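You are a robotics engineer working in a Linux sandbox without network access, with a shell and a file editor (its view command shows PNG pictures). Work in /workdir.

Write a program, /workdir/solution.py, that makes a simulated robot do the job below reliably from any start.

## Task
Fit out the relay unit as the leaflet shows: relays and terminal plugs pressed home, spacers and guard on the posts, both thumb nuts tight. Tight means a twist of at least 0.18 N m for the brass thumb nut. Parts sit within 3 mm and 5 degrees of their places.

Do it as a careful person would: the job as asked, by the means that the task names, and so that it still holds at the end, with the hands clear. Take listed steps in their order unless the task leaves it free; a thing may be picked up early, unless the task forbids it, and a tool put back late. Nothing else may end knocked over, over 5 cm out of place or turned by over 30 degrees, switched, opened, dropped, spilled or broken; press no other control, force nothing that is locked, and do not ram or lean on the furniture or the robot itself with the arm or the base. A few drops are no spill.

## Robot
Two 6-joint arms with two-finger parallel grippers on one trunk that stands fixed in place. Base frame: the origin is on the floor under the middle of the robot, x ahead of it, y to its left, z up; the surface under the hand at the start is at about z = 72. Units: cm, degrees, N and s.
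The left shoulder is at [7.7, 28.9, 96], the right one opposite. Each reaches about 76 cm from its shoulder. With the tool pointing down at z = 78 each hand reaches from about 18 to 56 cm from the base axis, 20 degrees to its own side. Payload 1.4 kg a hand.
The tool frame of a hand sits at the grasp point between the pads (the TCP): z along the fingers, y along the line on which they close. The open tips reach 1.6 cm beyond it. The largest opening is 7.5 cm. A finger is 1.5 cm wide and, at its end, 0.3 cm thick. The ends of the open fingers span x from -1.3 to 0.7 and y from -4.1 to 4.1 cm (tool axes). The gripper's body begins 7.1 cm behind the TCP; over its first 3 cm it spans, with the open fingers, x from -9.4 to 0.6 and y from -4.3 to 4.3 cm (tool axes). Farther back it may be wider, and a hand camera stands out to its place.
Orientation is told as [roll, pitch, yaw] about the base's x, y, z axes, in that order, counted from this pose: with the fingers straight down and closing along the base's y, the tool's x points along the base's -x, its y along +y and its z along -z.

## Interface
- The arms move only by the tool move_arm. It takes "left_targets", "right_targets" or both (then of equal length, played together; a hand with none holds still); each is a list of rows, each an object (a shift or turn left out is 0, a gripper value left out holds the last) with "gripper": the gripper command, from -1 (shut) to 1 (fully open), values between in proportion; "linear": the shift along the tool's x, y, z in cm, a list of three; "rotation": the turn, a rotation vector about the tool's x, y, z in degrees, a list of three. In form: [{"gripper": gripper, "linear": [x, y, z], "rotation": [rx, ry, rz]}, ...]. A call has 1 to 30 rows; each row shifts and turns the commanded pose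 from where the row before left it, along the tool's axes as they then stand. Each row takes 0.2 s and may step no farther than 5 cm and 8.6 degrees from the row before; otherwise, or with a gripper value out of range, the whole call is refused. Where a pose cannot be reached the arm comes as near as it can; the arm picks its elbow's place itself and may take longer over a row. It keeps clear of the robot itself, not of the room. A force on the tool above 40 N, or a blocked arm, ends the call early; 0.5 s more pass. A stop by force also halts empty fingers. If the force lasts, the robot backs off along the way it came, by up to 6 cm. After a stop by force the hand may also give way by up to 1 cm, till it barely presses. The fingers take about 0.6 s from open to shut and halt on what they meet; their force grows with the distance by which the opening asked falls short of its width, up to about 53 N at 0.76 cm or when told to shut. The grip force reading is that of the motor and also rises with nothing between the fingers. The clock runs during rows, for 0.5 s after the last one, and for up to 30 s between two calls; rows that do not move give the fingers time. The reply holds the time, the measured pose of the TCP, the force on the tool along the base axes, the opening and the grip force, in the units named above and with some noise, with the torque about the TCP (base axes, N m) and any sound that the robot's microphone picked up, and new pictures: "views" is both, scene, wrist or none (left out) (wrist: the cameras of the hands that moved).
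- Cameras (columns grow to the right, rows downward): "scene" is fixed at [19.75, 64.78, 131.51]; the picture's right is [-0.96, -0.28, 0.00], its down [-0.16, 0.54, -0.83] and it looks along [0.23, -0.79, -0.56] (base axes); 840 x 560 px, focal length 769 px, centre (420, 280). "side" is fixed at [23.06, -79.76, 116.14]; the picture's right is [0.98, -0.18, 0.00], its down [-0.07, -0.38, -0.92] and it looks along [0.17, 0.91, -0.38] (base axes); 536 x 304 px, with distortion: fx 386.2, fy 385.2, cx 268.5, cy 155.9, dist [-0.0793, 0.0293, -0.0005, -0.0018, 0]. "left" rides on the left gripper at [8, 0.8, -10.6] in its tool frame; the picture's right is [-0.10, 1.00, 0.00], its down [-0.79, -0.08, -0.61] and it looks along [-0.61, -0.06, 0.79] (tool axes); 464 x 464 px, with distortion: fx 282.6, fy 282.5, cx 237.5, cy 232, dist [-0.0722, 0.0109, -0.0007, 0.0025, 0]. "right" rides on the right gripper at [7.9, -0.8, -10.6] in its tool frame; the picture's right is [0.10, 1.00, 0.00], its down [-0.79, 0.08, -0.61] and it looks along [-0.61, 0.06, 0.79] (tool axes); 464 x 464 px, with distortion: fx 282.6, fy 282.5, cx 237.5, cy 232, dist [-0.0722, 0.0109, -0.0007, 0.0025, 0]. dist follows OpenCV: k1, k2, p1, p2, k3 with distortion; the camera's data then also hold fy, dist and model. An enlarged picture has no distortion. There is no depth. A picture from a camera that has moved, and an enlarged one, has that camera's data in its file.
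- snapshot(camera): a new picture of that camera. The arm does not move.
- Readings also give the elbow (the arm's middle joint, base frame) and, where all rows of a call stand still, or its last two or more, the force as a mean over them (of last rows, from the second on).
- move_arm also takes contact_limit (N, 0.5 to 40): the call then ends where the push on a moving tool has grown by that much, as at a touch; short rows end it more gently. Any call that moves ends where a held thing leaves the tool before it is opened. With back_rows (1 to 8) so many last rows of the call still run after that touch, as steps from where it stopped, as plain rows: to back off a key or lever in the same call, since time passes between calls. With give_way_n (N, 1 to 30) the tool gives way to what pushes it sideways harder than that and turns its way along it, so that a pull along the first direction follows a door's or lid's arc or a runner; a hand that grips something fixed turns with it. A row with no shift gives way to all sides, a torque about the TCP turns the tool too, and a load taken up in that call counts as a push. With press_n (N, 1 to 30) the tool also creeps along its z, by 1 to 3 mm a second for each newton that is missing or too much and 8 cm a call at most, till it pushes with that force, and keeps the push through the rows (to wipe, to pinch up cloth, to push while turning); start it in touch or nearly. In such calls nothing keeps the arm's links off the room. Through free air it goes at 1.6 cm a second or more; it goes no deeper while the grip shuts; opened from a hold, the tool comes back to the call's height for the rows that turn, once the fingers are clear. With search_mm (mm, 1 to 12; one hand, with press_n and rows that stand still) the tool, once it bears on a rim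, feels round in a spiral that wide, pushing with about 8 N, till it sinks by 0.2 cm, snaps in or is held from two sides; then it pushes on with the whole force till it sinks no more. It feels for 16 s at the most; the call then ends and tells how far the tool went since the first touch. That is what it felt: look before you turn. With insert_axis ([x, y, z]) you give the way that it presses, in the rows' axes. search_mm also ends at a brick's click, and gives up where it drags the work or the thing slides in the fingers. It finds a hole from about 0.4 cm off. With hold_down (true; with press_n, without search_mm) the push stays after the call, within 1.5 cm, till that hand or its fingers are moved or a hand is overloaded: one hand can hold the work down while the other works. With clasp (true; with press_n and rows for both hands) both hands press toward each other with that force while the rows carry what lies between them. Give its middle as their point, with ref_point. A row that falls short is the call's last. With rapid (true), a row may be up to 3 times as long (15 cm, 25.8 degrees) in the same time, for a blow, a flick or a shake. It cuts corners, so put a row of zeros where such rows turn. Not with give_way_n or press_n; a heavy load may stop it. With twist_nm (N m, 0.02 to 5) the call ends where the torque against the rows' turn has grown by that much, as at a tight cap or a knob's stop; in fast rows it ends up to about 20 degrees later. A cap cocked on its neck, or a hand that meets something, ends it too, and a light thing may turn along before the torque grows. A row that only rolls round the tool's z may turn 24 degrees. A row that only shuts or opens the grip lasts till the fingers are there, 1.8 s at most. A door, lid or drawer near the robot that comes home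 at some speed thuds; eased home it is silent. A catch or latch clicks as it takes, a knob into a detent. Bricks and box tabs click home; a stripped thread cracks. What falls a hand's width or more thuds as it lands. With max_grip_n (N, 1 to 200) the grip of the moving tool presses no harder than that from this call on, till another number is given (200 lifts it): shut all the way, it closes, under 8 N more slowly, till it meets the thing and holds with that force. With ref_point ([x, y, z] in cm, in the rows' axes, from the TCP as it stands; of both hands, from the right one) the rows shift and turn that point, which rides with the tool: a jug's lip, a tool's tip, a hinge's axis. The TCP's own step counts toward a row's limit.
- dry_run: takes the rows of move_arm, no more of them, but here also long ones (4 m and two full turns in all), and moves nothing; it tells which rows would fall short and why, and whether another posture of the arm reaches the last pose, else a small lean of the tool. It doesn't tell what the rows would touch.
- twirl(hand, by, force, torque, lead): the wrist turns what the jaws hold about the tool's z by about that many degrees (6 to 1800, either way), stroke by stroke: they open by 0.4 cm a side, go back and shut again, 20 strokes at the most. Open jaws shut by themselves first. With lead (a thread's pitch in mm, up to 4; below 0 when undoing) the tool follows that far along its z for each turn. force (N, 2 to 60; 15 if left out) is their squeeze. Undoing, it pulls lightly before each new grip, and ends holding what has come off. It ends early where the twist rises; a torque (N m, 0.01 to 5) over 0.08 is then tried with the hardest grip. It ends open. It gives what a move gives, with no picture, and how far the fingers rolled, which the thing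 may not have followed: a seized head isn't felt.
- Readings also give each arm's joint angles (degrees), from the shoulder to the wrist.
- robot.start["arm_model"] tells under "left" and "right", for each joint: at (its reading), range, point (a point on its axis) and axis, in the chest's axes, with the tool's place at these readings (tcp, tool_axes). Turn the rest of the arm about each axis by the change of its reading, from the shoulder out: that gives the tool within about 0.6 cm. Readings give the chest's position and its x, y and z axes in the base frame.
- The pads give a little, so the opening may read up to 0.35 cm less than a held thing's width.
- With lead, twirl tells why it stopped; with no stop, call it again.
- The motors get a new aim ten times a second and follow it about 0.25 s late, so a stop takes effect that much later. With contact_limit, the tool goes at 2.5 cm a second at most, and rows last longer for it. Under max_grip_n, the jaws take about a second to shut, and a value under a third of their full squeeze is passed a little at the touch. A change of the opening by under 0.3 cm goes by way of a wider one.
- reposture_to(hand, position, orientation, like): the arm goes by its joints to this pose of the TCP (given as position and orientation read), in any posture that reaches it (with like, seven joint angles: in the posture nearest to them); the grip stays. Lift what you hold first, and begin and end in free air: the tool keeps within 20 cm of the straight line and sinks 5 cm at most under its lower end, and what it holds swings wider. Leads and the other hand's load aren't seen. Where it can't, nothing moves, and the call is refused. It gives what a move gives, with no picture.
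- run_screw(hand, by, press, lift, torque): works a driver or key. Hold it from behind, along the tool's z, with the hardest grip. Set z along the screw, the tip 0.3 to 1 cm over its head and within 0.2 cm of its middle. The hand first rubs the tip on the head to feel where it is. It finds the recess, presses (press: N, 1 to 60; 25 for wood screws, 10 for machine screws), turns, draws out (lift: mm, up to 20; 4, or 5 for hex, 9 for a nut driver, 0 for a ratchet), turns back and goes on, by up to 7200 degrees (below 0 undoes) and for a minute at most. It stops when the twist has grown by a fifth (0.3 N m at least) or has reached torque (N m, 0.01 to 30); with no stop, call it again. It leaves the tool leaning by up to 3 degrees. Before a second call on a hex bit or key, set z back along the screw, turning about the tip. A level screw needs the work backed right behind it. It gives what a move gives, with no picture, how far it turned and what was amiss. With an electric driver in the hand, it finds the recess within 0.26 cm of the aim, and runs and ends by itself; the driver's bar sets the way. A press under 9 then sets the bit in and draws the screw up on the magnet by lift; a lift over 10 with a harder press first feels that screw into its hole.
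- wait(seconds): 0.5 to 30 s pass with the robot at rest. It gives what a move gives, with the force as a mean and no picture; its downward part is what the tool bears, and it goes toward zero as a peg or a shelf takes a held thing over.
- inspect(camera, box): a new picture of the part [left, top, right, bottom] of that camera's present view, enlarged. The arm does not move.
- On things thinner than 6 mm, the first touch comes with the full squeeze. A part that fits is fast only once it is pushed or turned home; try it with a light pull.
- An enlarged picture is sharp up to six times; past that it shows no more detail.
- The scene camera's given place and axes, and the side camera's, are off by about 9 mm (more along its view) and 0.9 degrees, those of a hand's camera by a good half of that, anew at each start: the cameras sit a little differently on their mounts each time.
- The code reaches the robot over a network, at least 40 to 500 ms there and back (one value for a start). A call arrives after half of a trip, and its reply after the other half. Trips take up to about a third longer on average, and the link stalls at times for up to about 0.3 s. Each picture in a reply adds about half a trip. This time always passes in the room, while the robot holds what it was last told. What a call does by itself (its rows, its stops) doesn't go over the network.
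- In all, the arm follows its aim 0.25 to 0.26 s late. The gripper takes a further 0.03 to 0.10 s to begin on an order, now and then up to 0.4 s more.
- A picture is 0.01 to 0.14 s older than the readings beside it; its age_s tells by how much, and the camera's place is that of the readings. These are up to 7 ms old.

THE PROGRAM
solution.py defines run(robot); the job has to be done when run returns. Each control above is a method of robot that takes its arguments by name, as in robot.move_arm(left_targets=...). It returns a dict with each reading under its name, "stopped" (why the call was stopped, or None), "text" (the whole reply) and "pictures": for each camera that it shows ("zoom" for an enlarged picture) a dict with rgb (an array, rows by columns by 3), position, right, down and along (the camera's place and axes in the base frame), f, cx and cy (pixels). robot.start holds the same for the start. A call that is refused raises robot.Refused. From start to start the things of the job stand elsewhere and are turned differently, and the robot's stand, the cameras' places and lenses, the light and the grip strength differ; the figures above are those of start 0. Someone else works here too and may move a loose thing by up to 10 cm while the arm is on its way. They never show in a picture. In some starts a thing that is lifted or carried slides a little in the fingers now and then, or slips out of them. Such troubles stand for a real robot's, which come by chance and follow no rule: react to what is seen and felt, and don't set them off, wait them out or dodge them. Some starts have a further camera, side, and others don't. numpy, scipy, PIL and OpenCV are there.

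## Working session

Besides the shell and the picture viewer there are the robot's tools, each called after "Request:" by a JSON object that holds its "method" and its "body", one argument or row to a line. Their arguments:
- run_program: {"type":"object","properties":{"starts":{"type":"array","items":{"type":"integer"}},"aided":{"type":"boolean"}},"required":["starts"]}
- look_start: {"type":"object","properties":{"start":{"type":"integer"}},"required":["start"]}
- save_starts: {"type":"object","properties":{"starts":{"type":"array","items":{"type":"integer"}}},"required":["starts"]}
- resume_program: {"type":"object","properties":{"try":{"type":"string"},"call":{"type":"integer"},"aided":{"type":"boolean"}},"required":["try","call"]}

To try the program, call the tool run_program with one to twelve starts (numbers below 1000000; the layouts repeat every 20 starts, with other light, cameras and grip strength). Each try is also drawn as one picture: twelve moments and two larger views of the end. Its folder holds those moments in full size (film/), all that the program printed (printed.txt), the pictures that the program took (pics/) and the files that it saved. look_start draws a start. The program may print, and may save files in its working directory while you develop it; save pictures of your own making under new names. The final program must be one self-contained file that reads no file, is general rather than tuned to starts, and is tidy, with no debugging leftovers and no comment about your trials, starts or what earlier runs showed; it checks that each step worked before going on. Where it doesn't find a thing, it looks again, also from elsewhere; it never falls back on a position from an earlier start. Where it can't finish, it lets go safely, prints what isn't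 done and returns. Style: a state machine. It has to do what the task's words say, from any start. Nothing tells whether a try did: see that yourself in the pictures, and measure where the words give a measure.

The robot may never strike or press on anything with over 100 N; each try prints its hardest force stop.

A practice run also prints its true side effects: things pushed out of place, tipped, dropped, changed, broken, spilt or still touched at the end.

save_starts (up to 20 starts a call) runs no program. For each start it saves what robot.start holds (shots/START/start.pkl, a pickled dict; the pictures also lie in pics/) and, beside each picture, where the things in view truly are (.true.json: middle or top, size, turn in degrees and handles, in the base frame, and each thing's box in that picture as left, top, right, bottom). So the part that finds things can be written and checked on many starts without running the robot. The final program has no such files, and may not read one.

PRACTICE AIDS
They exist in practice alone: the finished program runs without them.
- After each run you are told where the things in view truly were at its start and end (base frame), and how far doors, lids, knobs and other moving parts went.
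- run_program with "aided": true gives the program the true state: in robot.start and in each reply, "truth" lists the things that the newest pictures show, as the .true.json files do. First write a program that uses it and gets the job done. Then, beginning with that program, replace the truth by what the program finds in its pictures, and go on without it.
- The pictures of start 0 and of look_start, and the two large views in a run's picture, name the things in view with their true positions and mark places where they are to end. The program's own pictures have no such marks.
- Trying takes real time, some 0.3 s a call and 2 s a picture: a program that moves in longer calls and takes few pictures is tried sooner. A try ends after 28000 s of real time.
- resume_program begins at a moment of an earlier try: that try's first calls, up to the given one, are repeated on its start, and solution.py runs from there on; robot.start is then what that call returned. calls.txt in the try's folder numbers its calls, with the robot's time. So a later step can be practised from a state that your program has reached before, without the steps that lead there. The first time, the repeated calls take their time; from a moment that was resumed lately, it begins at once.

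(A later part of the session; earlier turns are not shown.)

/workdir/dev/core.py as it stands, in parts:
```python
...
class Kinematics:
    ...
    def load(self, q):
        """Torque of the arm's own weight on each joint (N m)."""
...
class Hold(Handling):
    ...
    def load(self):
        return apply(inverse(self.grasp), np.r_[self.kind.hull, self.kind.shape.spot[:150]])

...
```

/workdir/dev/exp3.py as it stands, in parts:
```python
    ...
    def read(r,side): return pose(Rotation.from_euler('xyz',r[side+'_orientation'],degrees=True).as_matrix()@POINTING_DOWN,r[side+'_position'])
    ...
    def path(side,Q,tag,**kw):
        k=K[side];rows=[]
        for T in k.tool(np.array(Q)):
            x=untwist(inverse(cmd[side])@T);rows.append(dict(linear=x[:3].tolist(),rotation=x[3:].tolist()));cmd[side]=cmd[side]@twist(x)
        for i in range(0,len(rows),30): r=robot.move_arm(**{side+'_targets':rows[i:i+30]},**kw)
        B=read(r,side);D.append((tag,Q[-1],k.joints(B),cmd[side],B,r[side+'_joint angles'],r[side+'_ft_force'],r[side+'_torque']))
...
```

```bash
cd /workdir; cmp solution.py /tmp/final_040.py && echo same-as-tested; cd runs; ls 040_start386; head -c 1500 040_start386/calls.txt; echo; tail -n 12 040_start386/calls.txt | cut -c1-400; cat 040_start386/printed.txt; cat ../dev/t28.py
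```

```text
same-as-tested
calls.txt
film
film.png
pics
printed.txt
solution.py
1 2.3 s move_arm
2 4.2 s move_arm
3 4.5 s inspect
4 6.6 s move_arm
5 6.9 s inspect
6 9.3 s move_arm
7 9.6 s inspect
8 12.2 s move_arm
9 12.6 s inspect
10 15.5 s move_arm
11 15.9 s inspect
12 19.5 s move_arm
13 19.8 s inspect
14 22.4 s move_arm
15 22.7 s inspect
16 30.3 s move_arm
17 34.5 s move_arm
18 34.9 s inspect
19 37.1 s move_arm
20 37.4 s inspect
21 40.0 s move_arm
22 40.3 s inspect
23 42.9 s move_arm
24 43.2 s inspect
25 46.5 s move_arm
26 46.8 s inspect
27 50.2 s move_arm
28 50.5 s inspect
29 52.6 s move_arm
30 52.9 s inspect
31 64.0 s move_arm
32 64.3 s inspect
33 68.4 s move_arm
34 68.7 s inspect
35 75.7 s move_arm
36 76.0 s inspect
37 77.5 s move_arm
38 79.6 s move_arm
39 81.5 s move_arm
40 83.1 s move_arm
41 84.6 s move_arm
42 85.6 s move_arm
43 87.6 s move_arm
44 88.0 s inspect
45 94.3 s move_arm
46 96.2 s move_arm
47 97.9 s move_arm
48 100.1 s move_arm
49 101.1 s move_arm
50 102.3 s move_arm
51 104.3 s move_arm
52 105.7 s move_arm
53 107.8 s move_arm
54 108.1 s inspect
55 112.0 s move_arm
56 112.3 s inspect
57 120.9 s move_arm
58 126.4 s move_arm
59 126.8 s inspect
60 128.4 s move_arm
61 130.7 s move_arm
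62 132.4 s move_arm
63 134.1 s move_arm
64 135.5 s move_arm
65 136.5 s move_arm
66 138.5 s move_arm
67 138.8 s inspect
68 143.4 s move_arm
69 143.7 s inspect
70 144.2 s inspect
71 146.3 s move_arm
72 146.7 s inspect
73 147.2 s inspect
74 149.2 s move_arm
75 150.6 s move_arm
76 150.9 s inspect
77 151.4 s inspect
78 153.2 s move_arm
79 156.7 s move_arm
80 157.0 s 
1041 1942.3 s move_arm
1042 1943.7 s move_arm
1043 1944.7 s move_arm
1044 1946.0 s move_arm
1045 1948.0 s move_arm
1046 1949.4 s move_arm
1047 1949.8 s inspect
1048 1950.2 s inspect
1049 1951.8 s move_arm
1050 1953.1 s move_arm
1051 1954.5 s move_arm
1052 1961.2 s move_arm
The relay unit is fitted out.
import pickle,glob,sys,collections,re,numpy as np
for run in sorted(glob.glob('../runs/'+sys.argv[1])):
    H=collections.Counter();F=0
    with open(run+'/log.pkl','rb') as f:
        while True:
            try: l=pickle.load(f)
            except EOFError: break
            if l['kind']=='move':
                if l['heard']: H[re.sub(r'[\d.]+','',l['heard'])[:60]]+=1
                F=max(F,np.linalg.norm(l['F']))
    txt=open(run+'/out.txt').read()
    print(run[8:],dict(H),'maxF %.0f'%F,'pecks',txt.count(' peck'),'putdowns',txt.count('## PUT_DOWN'),'surveys',txt.count('## SURVEY'),'press',txt.count('## PRESS'))
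```

View /workdir/runs/040_start386/film.png

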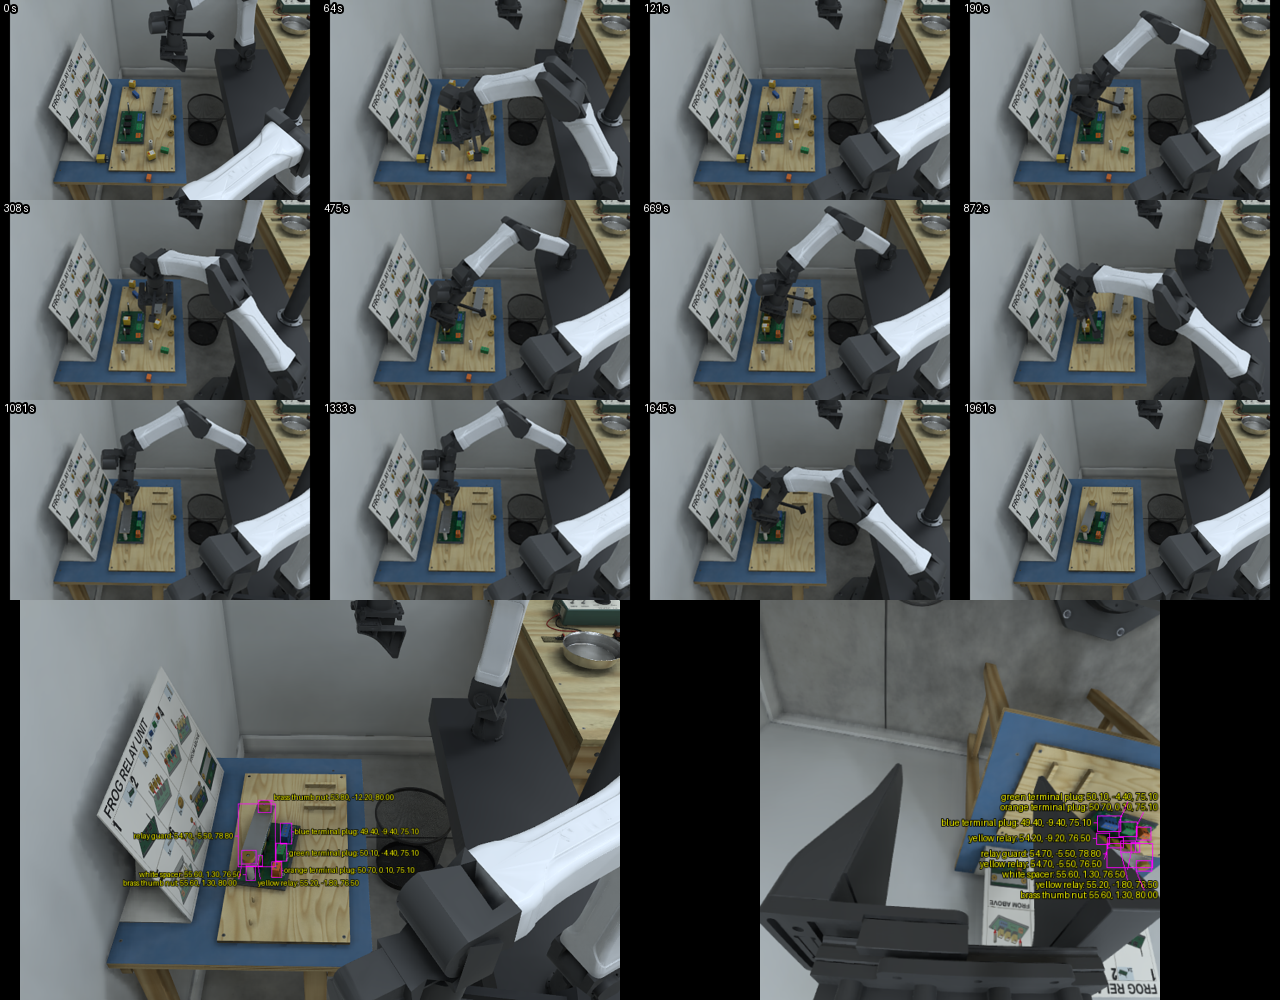

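```bash
cd /workdir/runs; tail -n 75 040_start386/calls.txt | awk '{printf "%s:%.1f%s ", $1, $2-p, ($4=="inspect"?"i":""); p=$2} END {print ""}'; cd ../dev; cat > t48.py <<'EOF'
import sys,glob,re,numpy as np
for run in sorted(sum((glob.glob('../runs/'+g) for g in sys.argv[1].split(',')),[])):
    L=open(run+'/out.txt').read().splitlines()
    for i,l in enumerate(L):
        if l.startswith('  tighten'):
            def yaw(r):
                for j in r:
                    if L[j].startswith('  unit'): return float(re.findall(r'\[([^\]]*)\]',L[j])[1].split()[2])
                return np.nan
            st=[L[j] for j in range(i-8,i) if L[j].startswith('  stroke')]
            print(run[8:],'yaw %.1f -> %.1f'%(yaw(range(i,0,-1)),yaw(range(i,len(L)))),re.search(r'\[([^\]]*)\]',l).group(0),re.search(r'F \[.*?\]',l).group(0), '| before', st and (re.search(r'stroke \w+',st[-1]).group(0),re.search(r'M \[.*?\]',st[-1]).group(0)))
EOF
python3 t48.py '037*,038*,039*' | cut -c1-230
```

```text
978:1807.4 979:0.3i 980:0.5i 981:1.7 982:5.9 983:1.0 984:1.2 985:4.0 986:0.3i 987:0.4i 988:2.0 989:5.9 990:1.0 991:1.2 992:1.0 993:0.4i 994:0.4i 995:4.3 996:0.3i 997:0.6i 998:2.0 999:10.1 1000:1.0 1001:1.2 1002:3.9 1003:0.3i 1004:0.4i 1005:1.9 1006:9.6 1007:1.0 1008:1.2 1009:3.8 1010:0.3i 1011:0.5i 1012:1.7 1013:10.4 1014:1.0 1015:1.2 1016:1.0 1017:0.4i 1018:0.4i 1019:4.3 1020:0.2i 1021:0.5i 1022:1.8 1023:10.9 1024:1.0 1025:1.2 1026:3.8 1027:0.3i 1028:0.4i 1029:2.0 1030:9.4 1031:1.0 1032:1.5 1033:3.4 1034:0.3i 1035:0.5i 1036:1.3 1037:0.3i 1038:0.5i 1039:1.5 1040:1.9 1041:1.2 1042:1.4 1043:1.0 1044:1.3 1045:2.0 1046:1.4 1047:0.4i 1048:0.4i 1049:1.6 1050:1.3 1051:1.4 1052:6.7 
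037_start320 yaw -0.6 -> -0.7 [0.09 0.21 0.30 0.26 0.30 0.44 0.34] F [6.20 2.90 -0.50] | before ('stroke False', 'M [-0.02 0.05 0.02]')
037_start320 yaw -0.5 -> -0.6 [0.19 0.38 0.35 0.48] F [11.10 -5.80 -0.80] | before ('stroke False', 'M [-0.06 -0.11 0.05]')
037_start321 yaw -0.6 -> -1.2 [0.41 0.37 0.37] F [-2.50 -3.10 0.30] | before []
037_start321 yaw -0.6 -> -0.8 [0.23 0.26 0.40 0.36 0.37] F [2.30 -2.50 0.40] | before ('stroke False', 'M [-0.04 -0.12 0.03]')
037_start323 yaw -0.4 -> -1.1 [0.29 0.33 0.30 0.38 0.36 0.34] F [-7.60 -4.00 1.50] | before ('stroke False', 'M [0.00 -0.07 -0.05]')
037_start323 yaw -1.2 -> -1.1 [0.22 0.29 0.28 0.39 0.40 0.41] F [-1.40 -1.00 -0.50] | before ('stroke False', 'M [0.02 0.09 -0.13]')
037_start324 yaw -0.5 -> -0.8 [0.22 0.30 0.25 0.44 0.41] F [3.60 0.60 -0.60] | before ('stroke False', 'M [-0.01 0.15 -0.10]')
037_start324 yaw -0.7 -> -0.8 [0.25 0.24 0.28 0.36 0.45] F [-11.80 2.90 -0.80] | before []
037_start325 yaw 0.6 -> 0.5 [0.22 0.26 0.40 0.34 0.38] F [1.20 -1.60 -0.80] | before ('stroke False', 'M [0.05 -0.06 -0.05]')
037_start325 yaw 0.3 -> 0.3 [0.34 0.43 0.32] F [-10.30 -6.40 -0.80] | before ('stroke False', 'M [-0.05 0.11 -0.16]')
037_start330 yaw -0.5 -> -0.9 [0.26 0.31 0.32 0.47] F [-11.70 4.10 -0.60] | before ('stroke False', 'M [-0.08 0.10 -0.05]')
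037_start330 yaw -0.9 -> -0.9 [0.37 0.32 0.32 0.38 0.24 0.12 0.40 0.37] F [3.80 1.60 1.40] | before ('stroke False', 'M [-0.04 -0.15 -0.05]')
037_start331 yaw -0.7 -> -1.3 [0.31 0.30 0.34 0.39 0.56] F [7.00 -2.60 -1.00] | before ('stroke False', 'M [-0.07 0.06 -0.04]')
037_start331 yaw -1.6 -> -2.2 [0.24 0.40 0.34 0.28 0.40 0.39 0.33] F [2.70 3.50 0.20] | before ('stroke False', 'M [-0.07 -0.03 -0.06]')
037_start333 yaw 0.0 -> -0.1 [0.18 0.27 0.29 0.34 0.38 0.47] F [-6.30 -5.50 0.20] | before []
037_start333 yaw -0.1 -> -1.0 [0.31 0.32 0.32 0.36 0.38 0.39] F [-0.80 0.10 0.40] | before ('stroke False', 'M [-0.03 0.06 0.01]')
037_start336 yaw 0.0 -> -0.1 [0.26 0.28 0.29 0.40 0.34 0.52] F [-11.60 -6.20 0.60] | before []
037_start336 yaw 0.3 -> -0.0 [0.29 0.39 0.24 0.37 0.38 0.41] F [2.10 -2.00 1.10] | before ('stroke False', 'M [-0.01 -0.12 -0.05]')
037_start337 yaw -0.6 -> -0.6 [-0.02 0.21 0.33 0.30 0.50] F [-2.40 -2.50 -0.40] | before []
037_start337 yaw -0.0 -> -0.2 [0.29 0.33 0.45 0.40] F [0.80 -0.60 0.00] | before ('stroke False', 'M [-0.06 0.04 -0.10]')
037_start338 yaw -0.3 -> -0.7 [0.24 0.30 0.28 0.32 0.38 0.37 0.43] F [-3.00 -3.10 0.90] | before ('stroke False', 'M [0.04 -0.15 -0.11]')
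037_start338 yaw -0.5 -> -0.8 [0.28 0.29 0.36 0.45] F [-10.50 3.90 0.80] | before ('stroke False', 'M [-0.10 0.02 -0.07]')
038_start328 yaw -0.7 -> -0.6 [0.23 0.21 0.19 0.37 0.57] F [13.70 1.50 -0.50] | before ('stroke False', 'M [0.01 0.01 -0.05]')
038_start328 yaw -0.5 -> -0.1 [0.25 0.24 0.28 0.42 0.42] F [7.30 -5.60 1.10] | before ('stroke False', 'M [0.11 -0.04 -0.12]')
038_start342 yaw -0.0 -> -0.9 [0.23 0.38 0.30 0.34 0.53] F [-5.40 -3.40 0.20] | before ('stroke False', 'M [-0.04 -0.13 0.00]')
038_start342 yaw -0.1 -> -1.0 [0.25 0.19 0.40 0.36 0.59] F [4.90 -4.60 -0.20] | before ('stroke False', 'M [-0.02 0.08 -0.10]')
038_start346 yaw -0.4 -> -0.8 [0.14 0.36 0.25 0.36 0.41 0.60] F [13.50 2.50 -0.80] | before ('stroke False', 'M [0.05 -0.01 -0.05]')
038_start346 yaw -0.6 -> -0.6 [0.05 0.16 0.12 -0.03 0.18 0.16 0.04 0.09 0.10 0.15 0.10 0.13 0.15 0.11 0.28 0.16 0.20 0.12] F [-3.00 -0.40 0.80] | before ('stroke False', 'M [0.09 -0.01 -0.04]')
038_start346 yaw -0.4 -> -4.8 [0.09 0.13 0.15 0.13 0.48 0.59] F [1.10 -3.40 0.00] | before []
038_start347 yaw -0.2 -> -0.5 [0.25 0.31 0.41 0.34 0.33] F [3.10 1.40 -0.60] | before []
038_start347 yaw -0.4 -> -0.8 [0.30 0.41 0.30 0.35 0.51] F [-9.80 4.30 0.50] | before ('stroke False', 'M [-0.04 -0.14 0.03]')
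038_start348 yaw -0.2 -> -1.3 [0.08 0.08 0.12 0.10 0.09 0.08 0.07 0.15 0.10 0.09 0.18 0.09 0.36 0.40 0.52] F [-3.20 -4.30 1.60] | before ('stroke False', 'M [0.07 0.06 -0.10]')
038_start348 yaw -0.7 -> -0.7 [0.14 0.19 0.09 0.32 0.38 0.24 0.36 0.43 0.67] F [-6.60 -0.10 1.00] | before ('stroke False', 'M [0.12 -0.01 -0.04]')
038_start349 yaw 0.2 -> -0.3 [0.34 0.18 0.24 0.18 0.16 0.19 0.35 0.37 0.46] F [0.60 -1.20 0.70] | before []
038_start349 yaw -0.7 -> -0.6 [0.36 0.36 0.34 0.43] F [-1.20 -1.20 -0.50] | before ('stroke False', 'M [-0.04 -0.05 -0.07]')
038_start351 yaw -0.2 -> -0.4 [0.39 0.33 0.33 0.43] F [3.90 -3.20 0.70] | before ('stroke False', 'M [-0.08 0.16 -0.13]')
038_start351 yaw -0.5 -> -1.0 [0.29 0.30 0.37 0.39 0.58] F [10.60 6.90 0.40] | before ('stroke False', 'M [-0.05 0.01 0.07]')
038_start352 yaw -0.1 -> -0.5 [0.23 0.16 0.29 0.38 0.43] F [-11.70 -7.20 0.50] | before ('stroke False', 'M [-0.02 -0.02 -0.05]')
038_start352 yaw -0.1 -> -0.8 [0.25 0.29 0.34 0.37 0.37] F [-6.70 2.90 -0.60] | before ('stroke False', 'M [-0.08 0.03 -0.04]')
038_start354 yaw -0.2 -> -0.2 [0.22 0.30 0.33 0.45] F [-7.10 -3.40 0.40] | before ('stroke False', 'M [0.04 -0.02 -0.07]')
038_start354 yaw 0.0 -> 0.1 [0.19 0.19 0.34 0.50 0.32] F [-2.30 -2.20 0.30] | before ('stroke False', 'M [0.12 0.00 -0.06]')
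038_start355 yaw -0.5 -> -0.9 [0.29 0.26 0.32 0.22 0.25 0.21 0.27 0.48 0.39] F [1.00 -0.20 -0.20] | before []
038_start355 yaw -0.1 -> -0.2 [0.26 0.27 0.32 0.31 0.38 0.40] F [3.90 0.60 1.10] | before ('stroke False', 'M [-0.12 -0.04 -0.02]')
038_start358 yaw 0.1 -> -0.0 [0.20 0.32 0.45 0.33] F [3.90 1.90 0.80] | before ('stroke False', 'M [-0.10 0.02 -0.01]')
038_start358 yaw 0.0 -> -0.3 [0.29 0.40 0.45] F [-11.60 4.30 -0.40] | before ('stroke False', 'M [-0.11 0.08 -0.05]')
038_start359 yaw -0.1 -> -0.8 [0.23 0.32 0.35 0.35 0.42] F [-3.40 -2.30 0.80] | before ('stroke False', 'M [-0.05 -0.02 -0.10]')
038_start359 yaw -0.7 -> -0.6 [0.15 0.28 0.29 0.29 0.35 0.41 0.42] F [-3.20 1.80 -0.50] | before ('stroke False', 'M [-0.13 -0.14 -0.07]')
039_start360 yaw -0.5 -> -0.8 [0.25 0.26 0.29 0.30 0.50] F [-1.90 -1.30 0.60] | before ('stroke False', 'M [0.01 -0.04 -0.01]')
039_start360 yaw -0.5 -> -0.7 [0.25 0.28 0.16 0.22 0.15 0.32 0.31 0.52] F [-9.60 4.30 -1.80] | before []
039_start361 yaw -0.9 -> -1.2 [0.28 0.32 0.29 0.36 0.50] F [12.80 6.20 1.30] | before ('stroke False', 'M [0.00 -0.04 0.05]')
039_start361 yaw -1.2 -> -1.4 [0.25 0.23 0.21 0.10 0.21 0.30 0.30 0.51] F [5.20 -3.90 -0.90] | before ('stroke False', 'M [0.03 -0.07 0.02]')
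039_start362 yaw 0.1 -> -0.2 [0.32 0.34 0.39 0.41] F [-0.30 -0.70 -1.30] | before []
039_start362 yaw 0.1 -> -0.2 [0.25 0.36 0.32 0.33 0.43] F [-10.90 7.20 -0.20] | before ('stroke False', 'M [0.10 -0.02 0.07]')
039_start363 yaw -0.2 -> -0.8 [0.25 0.33 0.34 0.37 0.44] F [-0.30 -1.00 2.10] | before []
039_start363 yaw -0.5 -> -0.9 [0.25 0.40 0.29 0.28 0.33 0.44 0.62] F [5.10 -5.20 -0.60] | before ('stroke False', 'M [0.01 -0.02 -0.03]')
039_start364 yaw -0.1 -> -0.4 [0.22 0.22 0.24 0.28 0.28 0.38 0.35 0.36] F [-4.10 -3.40 -1.70] | before ('stroke False', 'M [0.07 0.01 -0.05]')
039_start364 yaw -0.2 -> -0.3 [0.26 0.29 0.31 0.35 0.20 0.21 0.23 0.31 0.55] F [7.40 -3.40 -0.40] | before []
039_start365 yaw 0.5 -> -2.0 [0.39 0.31 0.22 0.33 0.23 0.32 0.50 0.41] F [0.10 -1.70 0.70] | before ('stroke False', 'M [0.04 0.02 -0.04]')
039_start365 yaw -2.2 -> -2.2 [0.20 0.25 0.30 0.33 0.35 0.46] F [7.10 3.50 -0.60] | before ('stroke False', 'M [0.06 0.09 -0.07]')
039_start366 yaw -0.1 -> -0.2 [0.21 0.35 0.31 0.53] F [-9.00 -4.00 -0.80] | before ('stroke False', 'M [0.06 0.03 0.01]')
039_start366 yaw 0.3 -> 0.2 [0.47 0.26 0.25 0.34 0.30 0.39 0.41] F [-0.10 -1.90 -1.10] | before ('stroke False', 'M [0.10 -0.06 -0.05]')
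039_start367 yaw 0.1 -> -0.6 [0.23 0.26 0.48 0.45] F [0.40 -0.50 0.10] | before ('stroke False', 'M [0.03 -0.12 -0.06]')
039_start367 yaw -0.1 -> -0.4 [0.19 0.32 0.32 0.30 0.34 0.18 0.19 0.43 0.37] F [-7.30 5.60 -0.50] | before ('stroke False', 'M [-0.11 0.09 -0.04]')
039_start368 yaw -0.3 -> -0.3 [0.17 0.24 0.30 0.54] F [12.80 2.30 0.10] | before []
039_start368 yaw 0.1 -> 0.2 [0.18 0.06 0.25 0.10 0.27 0.31 0.32 0.61] F [5.50 -5.70 -0.70] | before []
039_start369 yaw 0.3 -> 0.3 [0.24 0.24 0.30 0.39 0.47] F [3.70 -2.60 0.30] | before ('stroke False', 'M [-0.06 0.02 -0.04]')
039_start369 yaw -0.1 -> -0.5 [0.18 0.42 0.28 0.37 0.07 0.32 0.16 0.19 0.47 0.32 0.42] F [3.00 0.00 -0.20] | before ('stroke False', 'M [0.05 -0.01 -0.07]')
039_start370 yaw -0.1 -> -0.5 [0.31 0.35 0.35 0.36 0.47] F [3.10 -0.90 -0.10] | before ('stroke False', 'M [-0.10 0.05 -0.08]')
039_start370 yaw -1.0 -> -1.4 [0.14 0.25 0.33 0.46 0.33] F [-10.30 -8.20 -0.90] | before ('stroke False', 'M [-0.05 -0.07 -0.01]')
039_start377 yaw -0.9 -> -0.9 [0.17 0.25 0.23 0.37 0.46 0.39] F [-1.20 -1.40 0.90] | before ('stroke False', 'M [-0.02 0.23 0.05]')
039_start377 yaw 0.0 -> -0.6 [0.23 0.30 0.34 0.37 0.49] F [-5.40 -5.40 0.70] | before ('stroke False', 'M [-0.10 0.09 0.04]')
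```

```bash
cd /workdir/runs; ls 040_start386/pics | head -6; ls 040_start386/pics | wc -l; f=$(ls 040_start386/pics/*.json | sed -n 8p); cat $f | head -c 700; echo; grep -hv "move_arm$\|inspect$" 040*/calls.txt | head; for r in 040*; do cat $r/printed.txt; done | sort | uniq -c
```

```text
000_left.json
000_left.png
000_right.json
000_right.png
000_scene.json
000_scene.png
764
{"position": [40.31, -24.3, 100.63], "right": [-0.267, 0.9635, -0.0161], "down": [0.6857, 0.2017, 0.6993], "along": [0.6771, 0.1757, -0.7146], "f": 255.4, "cx": 238.9, "cy": 231.2, "age_s": 0.099}
     12 The relay unit is fitted out.
```

```bash
cd /workdir/dev; cat > t49.py <<'EOF'
"final build: surveys and repeated examinations, from the pictures and calls alone"
import sys,glob,json,os,re
for run in sorted(glob.glob('../runs/'+sys.argv[1])):
    J=sorted(f for f in glob.glob(run+'/pics/*.json') if not os.path.basename(f).startswith('000'))
    whole=[json.load(open(f))['f']<300 for f in J]
    calls=[l.split() for l in open(run+'/calls.txt')];ins=[c for c in calls if c[3]=='inspect']
    s=''.join('W' if w else 'z' for w in whole)
    print(run[8:],len(J),len(ins),[(os.path.basename(J[m.start()])[:-5],m.end()-m.start(),'call '+ins[m.start()][0],ins[m.start()][1]) for m in re.finditer('W{4,}',s)][1:])
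EOF
python3 t49.py '040*'; ls ../runs/040_start386/pics | sed -n 9,16p
```

```text
040_start371 332 332 []
040_start372 347 347 []
040_start373 331 331 []
040_start374 361 361 []
040_start375 354 354 []
040_start376 381 381 []
040_start378 369 369 [('357_zoom', 10, 'call 391', '664.5')]
040_start379 336 336 []
040_start381 349 349 []
040_start383 368 368 [('601_zoom', 10, 'call 623', '1007.2')]
040_start386 378 378 [('833_zoom', 10, 'call 866', '1597.1')]
040_start388 382 382 [('341_zoom', 10, 'call 377', '659.5')]
003_zoom.json
003_zoom.png
006_zoom.json
006_zoom.png
008_zoom.json
008_zoom.png
011_zoom.json
011_zoom.png
```

```bash
cd /workdir/dev; cat > t50.py <<'EOF'
import glob,os,cv2,numpy as np
rows=[]
for s,name in ((378,357),(383,601),(386,833),(388,341)):
    run='../runs/040_start%d'%s
    P=sorted((int(os.path.basename(f).split('_')[0]),f) for f in glob.glob(run+'/pics/*_zoom.png'))
    k=[n for n,_ in P].index(name)
    ims=[]
    for n,f in P[k-6:k]+P[k+10:k+12]:
        im=cv2.resize(cv2.imread(f),(230,230));cv2.putText(im,'%d/%d'%(s,n),(3,16),0,0.55,(255,255,255) if n<name else (0,255,255),2);ims.append(im)
    rows.append(np.hstack(ims))
cv2.imwrite('../view/a.png',np.vstack(rows))
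EOF
python3 t50.py; cd ../runs; for p in 378:391 383:623 386:866 388:377; do s=${p%:*}; c=${p#*:}; echo -n "$s: "; sed -n "$((c-26)),${c}p" 040_start$s/calls.txt | awk '{printf "%s:%.1f%s ", $1, $2-p, ($4=="inspect"?"i":""); p=$2} END {print ""}'; done
```

```text
378: 365:620.4 366:0.1i 367:0.2i 368:1.9 369:1.4 370:1.5 371:2.4 372:1.4 373:1.9 374:1.2 375:0.1i 376:0.3i 377:5.8 378:3.7 379:0.1i 380:3.8 381:0.1i 382:7.2 383:0.1i 384:1.2 385:1.7 386:2.0 387:1.5 388:1.4 389:0.9 390:2.0 391:0.2i 
383: 597:974.0i 598:3.0 599:0.1i 600:0.2i 601:1.5 602:0.1i 603:0.1i 604:1.5 605:1.0 606:1.8 607:1.4 608:0.1i 609:0.1i 610:3.0 611:0.1i 612:3.2 613:0.1i 614:4.5 615:0.1i 616:2.5 617:1.6 618:1.7 619:1.4 620:1.4 621:0.8 622:1.8 623:0.1i 
386: 840:1548.0i 841:4.4 842:0.3i 843:0.5i 844:2.2 845:5.1 846:0.9 847:1.2 848:1.1 849:0.3i 850:0.4i 851:4.2 852:0.4i 853:0.5i 854:2.0 855:5.4 856:1.0 857:1.3 858:3.8 859:0.3i 860:0.4i 861:1.8 862:5.0 863:1.1 864:1.4 865:3.8 866:0.3i 
388: 351:616.6i 352:0.3i 353:1.7 354:1.6 355:2.3 356:1.1 357:2.0 358:1.3 359:0.2i 360:0.4i 361:2.9 362:1.3 363:0.2i 364:4.1 365:0.2i 366:7.3 367:0.2i 368:2.5 369:2.1 370:1.7 371:1.6 372:1.3 373:1.0 374:2.1 375:0.2i 376:3.1 377:0.2i 
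```

View /workdir/view/a.png

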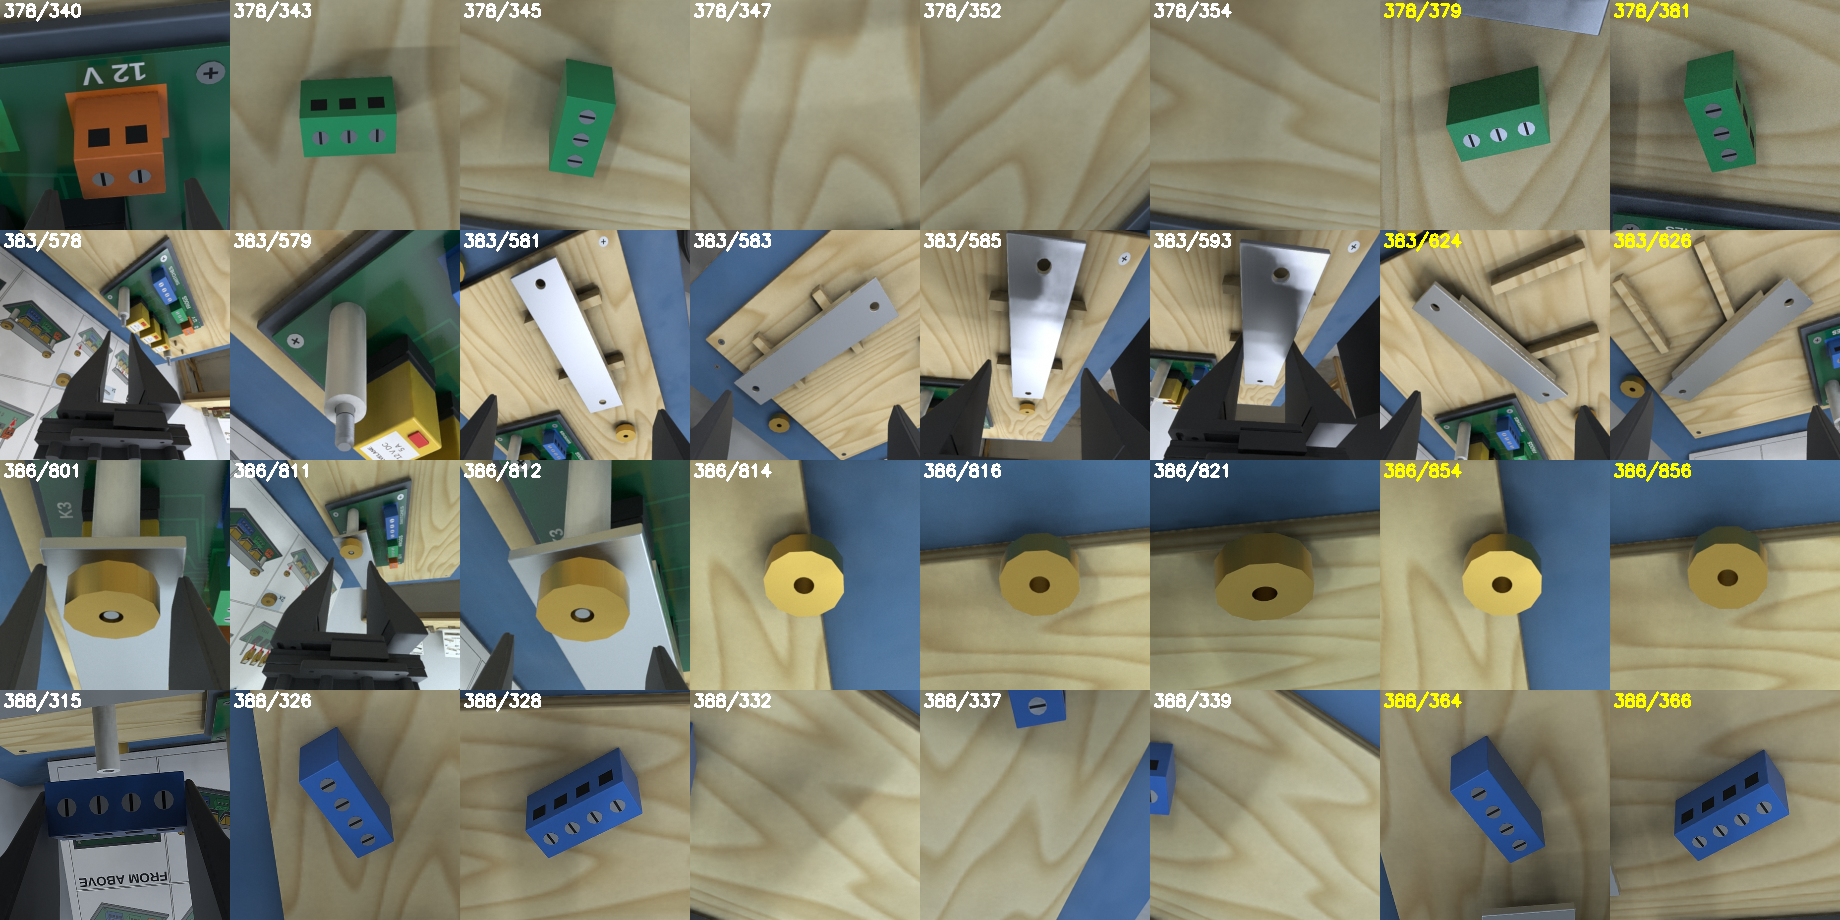

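```bash
cd /workdir/dev; sed -i "s|J=sorted(f for f in glob.glob(run+'/pics/\*.json') if not os.path.basename(f).startswith('000'))|J=sorted((f for f in glob.glob(run+'/pics/*.json') if not os.path.basename(f).startswith('000')),key=lambda f:int(os.path.basename(f).split('_')[0]))|" t49.py; python3 t49.py '040*'; cd ../runs; for p in 383:584:601 386:820:833; do IFS=: read s a c <<< "$p"; echo -n "$s: "; sed -n "${a},${c}p" 040_start$s/calls.txt | awk 'NR>1{printf "%s:%.1f%s ", $1, $2-p, ($4=="inspect"?"i":"")} {p=$2} END {print ""}'; done
cd ../dev; cat > t51.py <<'EOF'
import glob,os,cv2,numpy as np,json
rows=[]
for s,ns in ((383,(585,593,601,603,624)),(386,(816,821,833,835,854))):
    ims=[]
    for n in ns:
        f=glob.glob('../runs/040_start%d/pics/%03d_zoom.png'%(s,n))
        im=cv2.resize(cv2.imread(f[0]),(360,360)) if f else np.zeros((360,360,3),np.uint8);cv2.putText(im,'%d/%d'%(s,n),(3,16),0,0.55,(0,255,255),2);ims.append(im)
    rows.append(np.hstack(ims))
cv2.imwrite('../view/a.png',np.vstack(rows))
ims=[]
for s in (371,372,373,374,375,376,378,379,381,383,386,388):
    im=cv2.imread('../runs/040_start%d/film.png'%s)[600:,20:620];im=cv2.resize(im,(450,300));cv2.putText(im,str(s),(3,20),0,0.7,(0,255,255),2);ims.append(im)
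cv2.imwrite('../view/b.png',np.vstack([np.hstack(ims[i:i+4]) for i in (0,4,8)]))
EOF
python3 t51.py
```

```text
040_start371 332 332 []
040_start372 347 347 []
040_start373 331 331 []
040_start374 361 361 []
040_start375 354 354 []
040_start376 381 381 []
040_start378 369 369 [('357_zoom', 10, 'call 315', '531.5')]
040_start379 336 336 []
040_start381 349 349 []
040_start383 368 368 [('601_zoom', 10, 'call 549', '895.6')]
040_start386 378 378 [('833_zoom', 10, 'call 773', '1427.7')]
040_start388 382 382 [('341_zoom', 10, 'call 300', '523.2')]
383: 585:0.1i 586:0.1i 587:2.7 588:0.1i 589:0.1i 590:1.7 591:1.2 592:0.1i 593:0.1i 594:1.5 595:3.0 596:0.1i 597:0.2i 598:3.0 599:0.1i 600:0.2i 601:1.5 
386: 821:0.3i 822:0.5i 823:1.9 824:0.3i 825:0.5i 826:1.5 827:1.2 828:2.0 829:1.6 830:0.4i 831:0.5i 832:3.5 833:0.4i 
```

View /workdir/view/a.png

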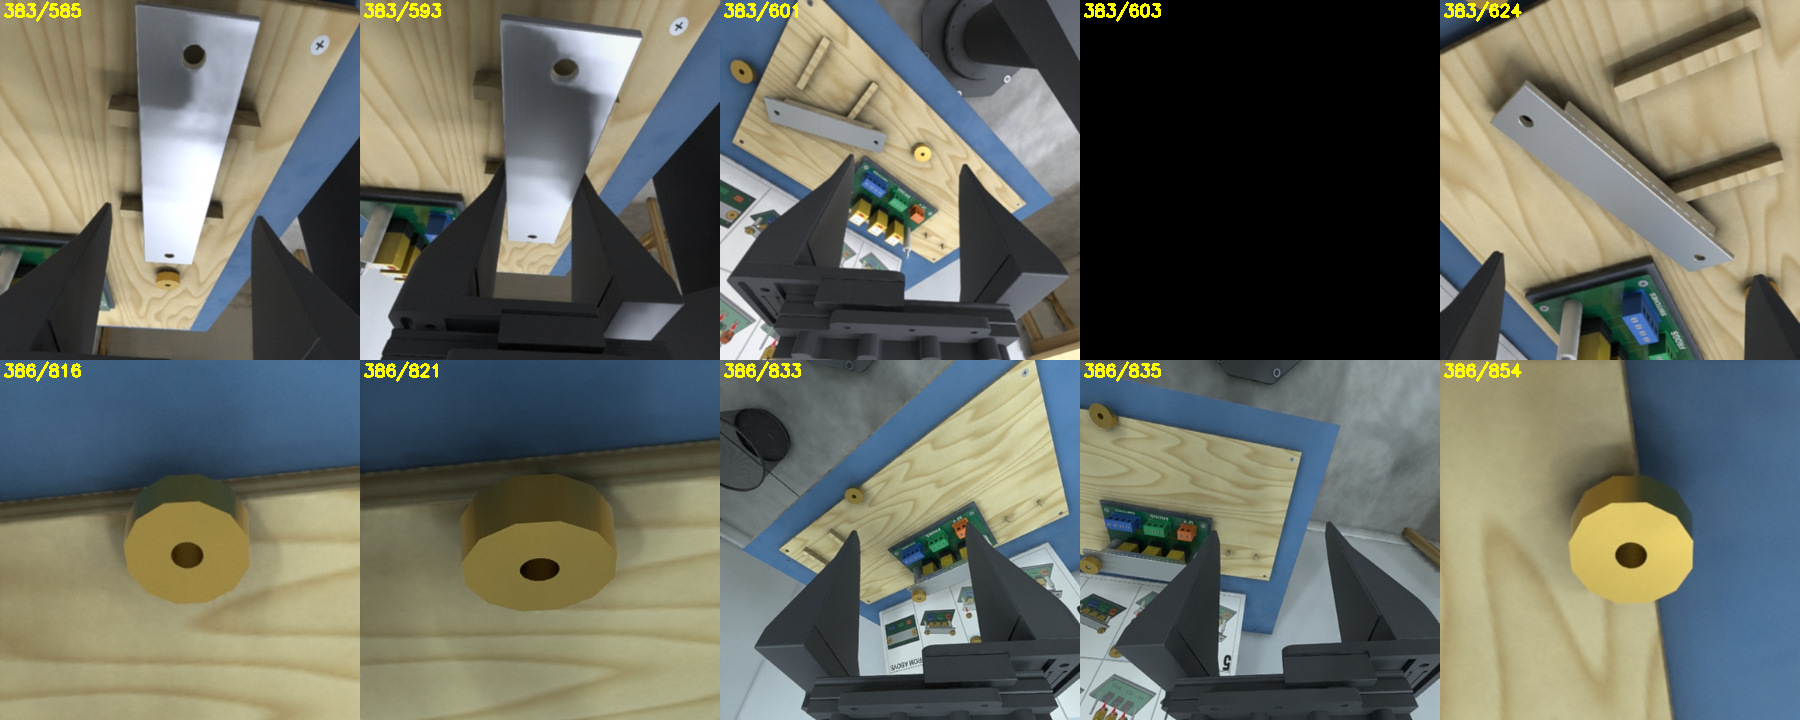

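View /workdir/view/b.png

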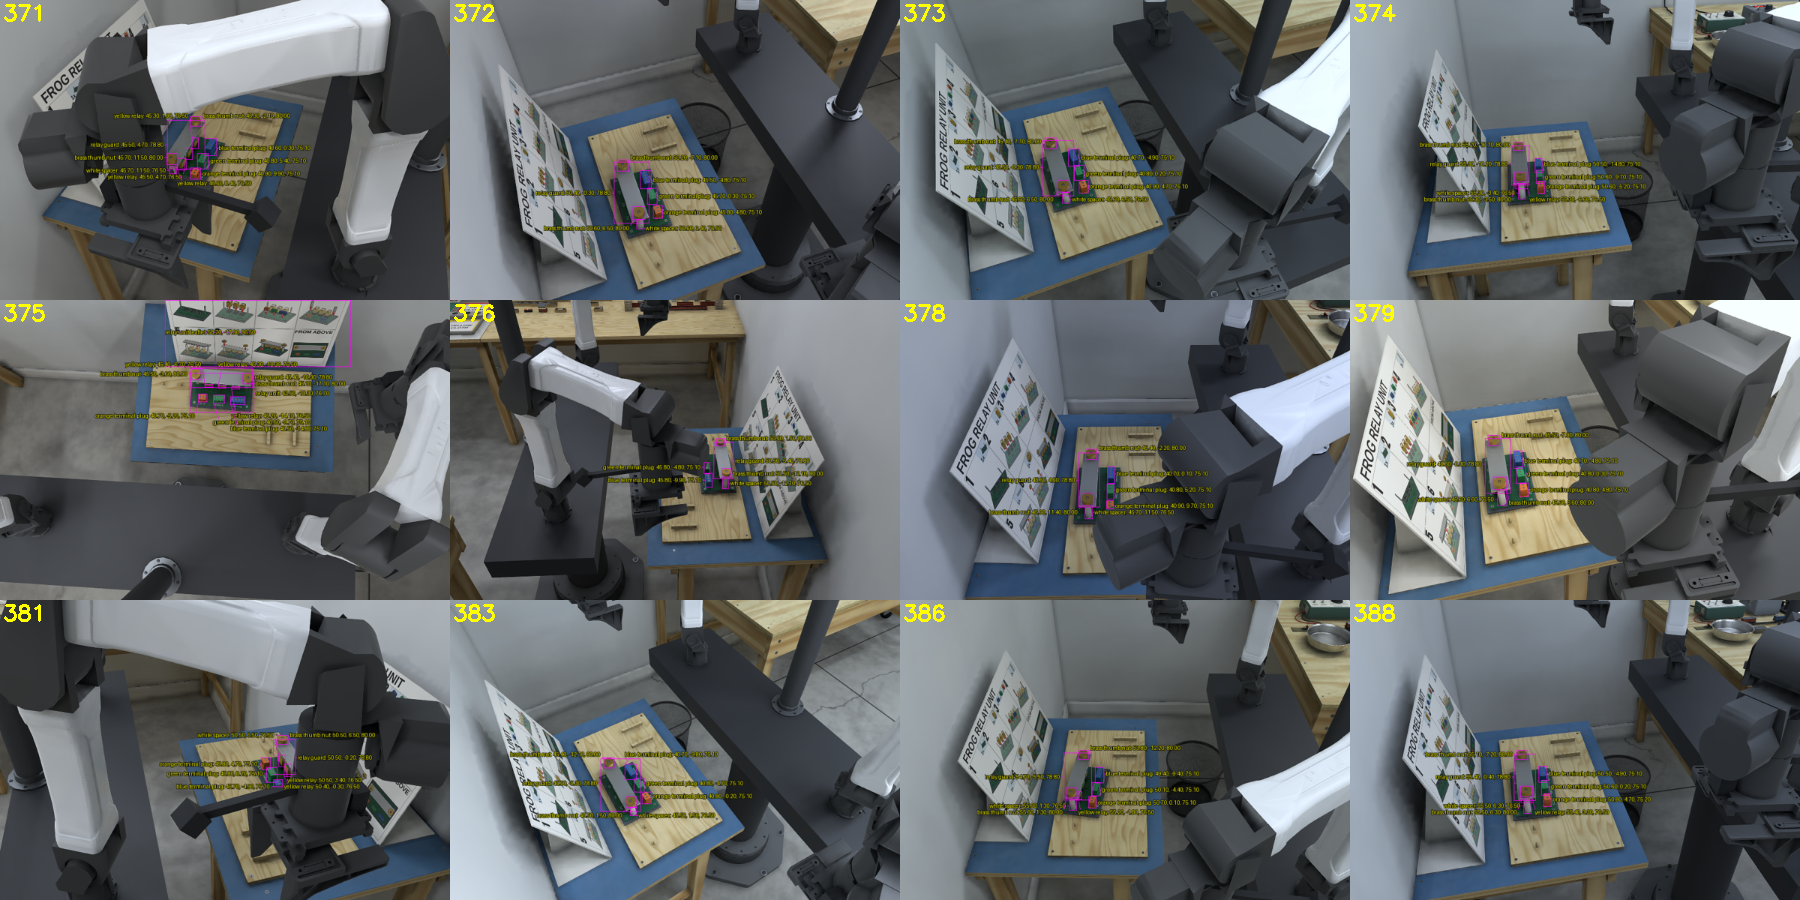

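```bash
cd /workdir/runs; for p in 383:530:549 386:755:773; do IFS=: read s a c <<< "$p"; echo -n "$s: "; sed -n "${a},${c}p" 040_start$s/calls.txt | awk 'NR>1{printf "%s:%.1f%s ", $1, $2-p, ($4=="inspect"?"i":"")} {p=$2} END {print ""}'; done; cd ..; cmp solution.py /tmp/final_040.py && cmp solution.py runs/040_start388/solution.py && echo "solution.py is the tested file"
```

```text
383: 531:0.1i 532:6.3 533:0.1i 534:1.9 535:2.0 536:2.2 537:1.4 538:1.2 539:0.8 540:1.6 541:0.0i 542:2.7 543:0.8 544:1.5 545:0.9 546:1.0 547:1.2 548:2.9 549:0.1i 
386: 756:4.0 757:0.3i 758:7.4 759:6.9 760:1.4 761:0.3i 762:2.7 763:1.8 764:2.1 765:1.6 766:1.4 767:1.0 768:2.5 769:1.0 770:1.2 771:1.4 772:2.9 773:0.3i 
solution.py is the tested file
```

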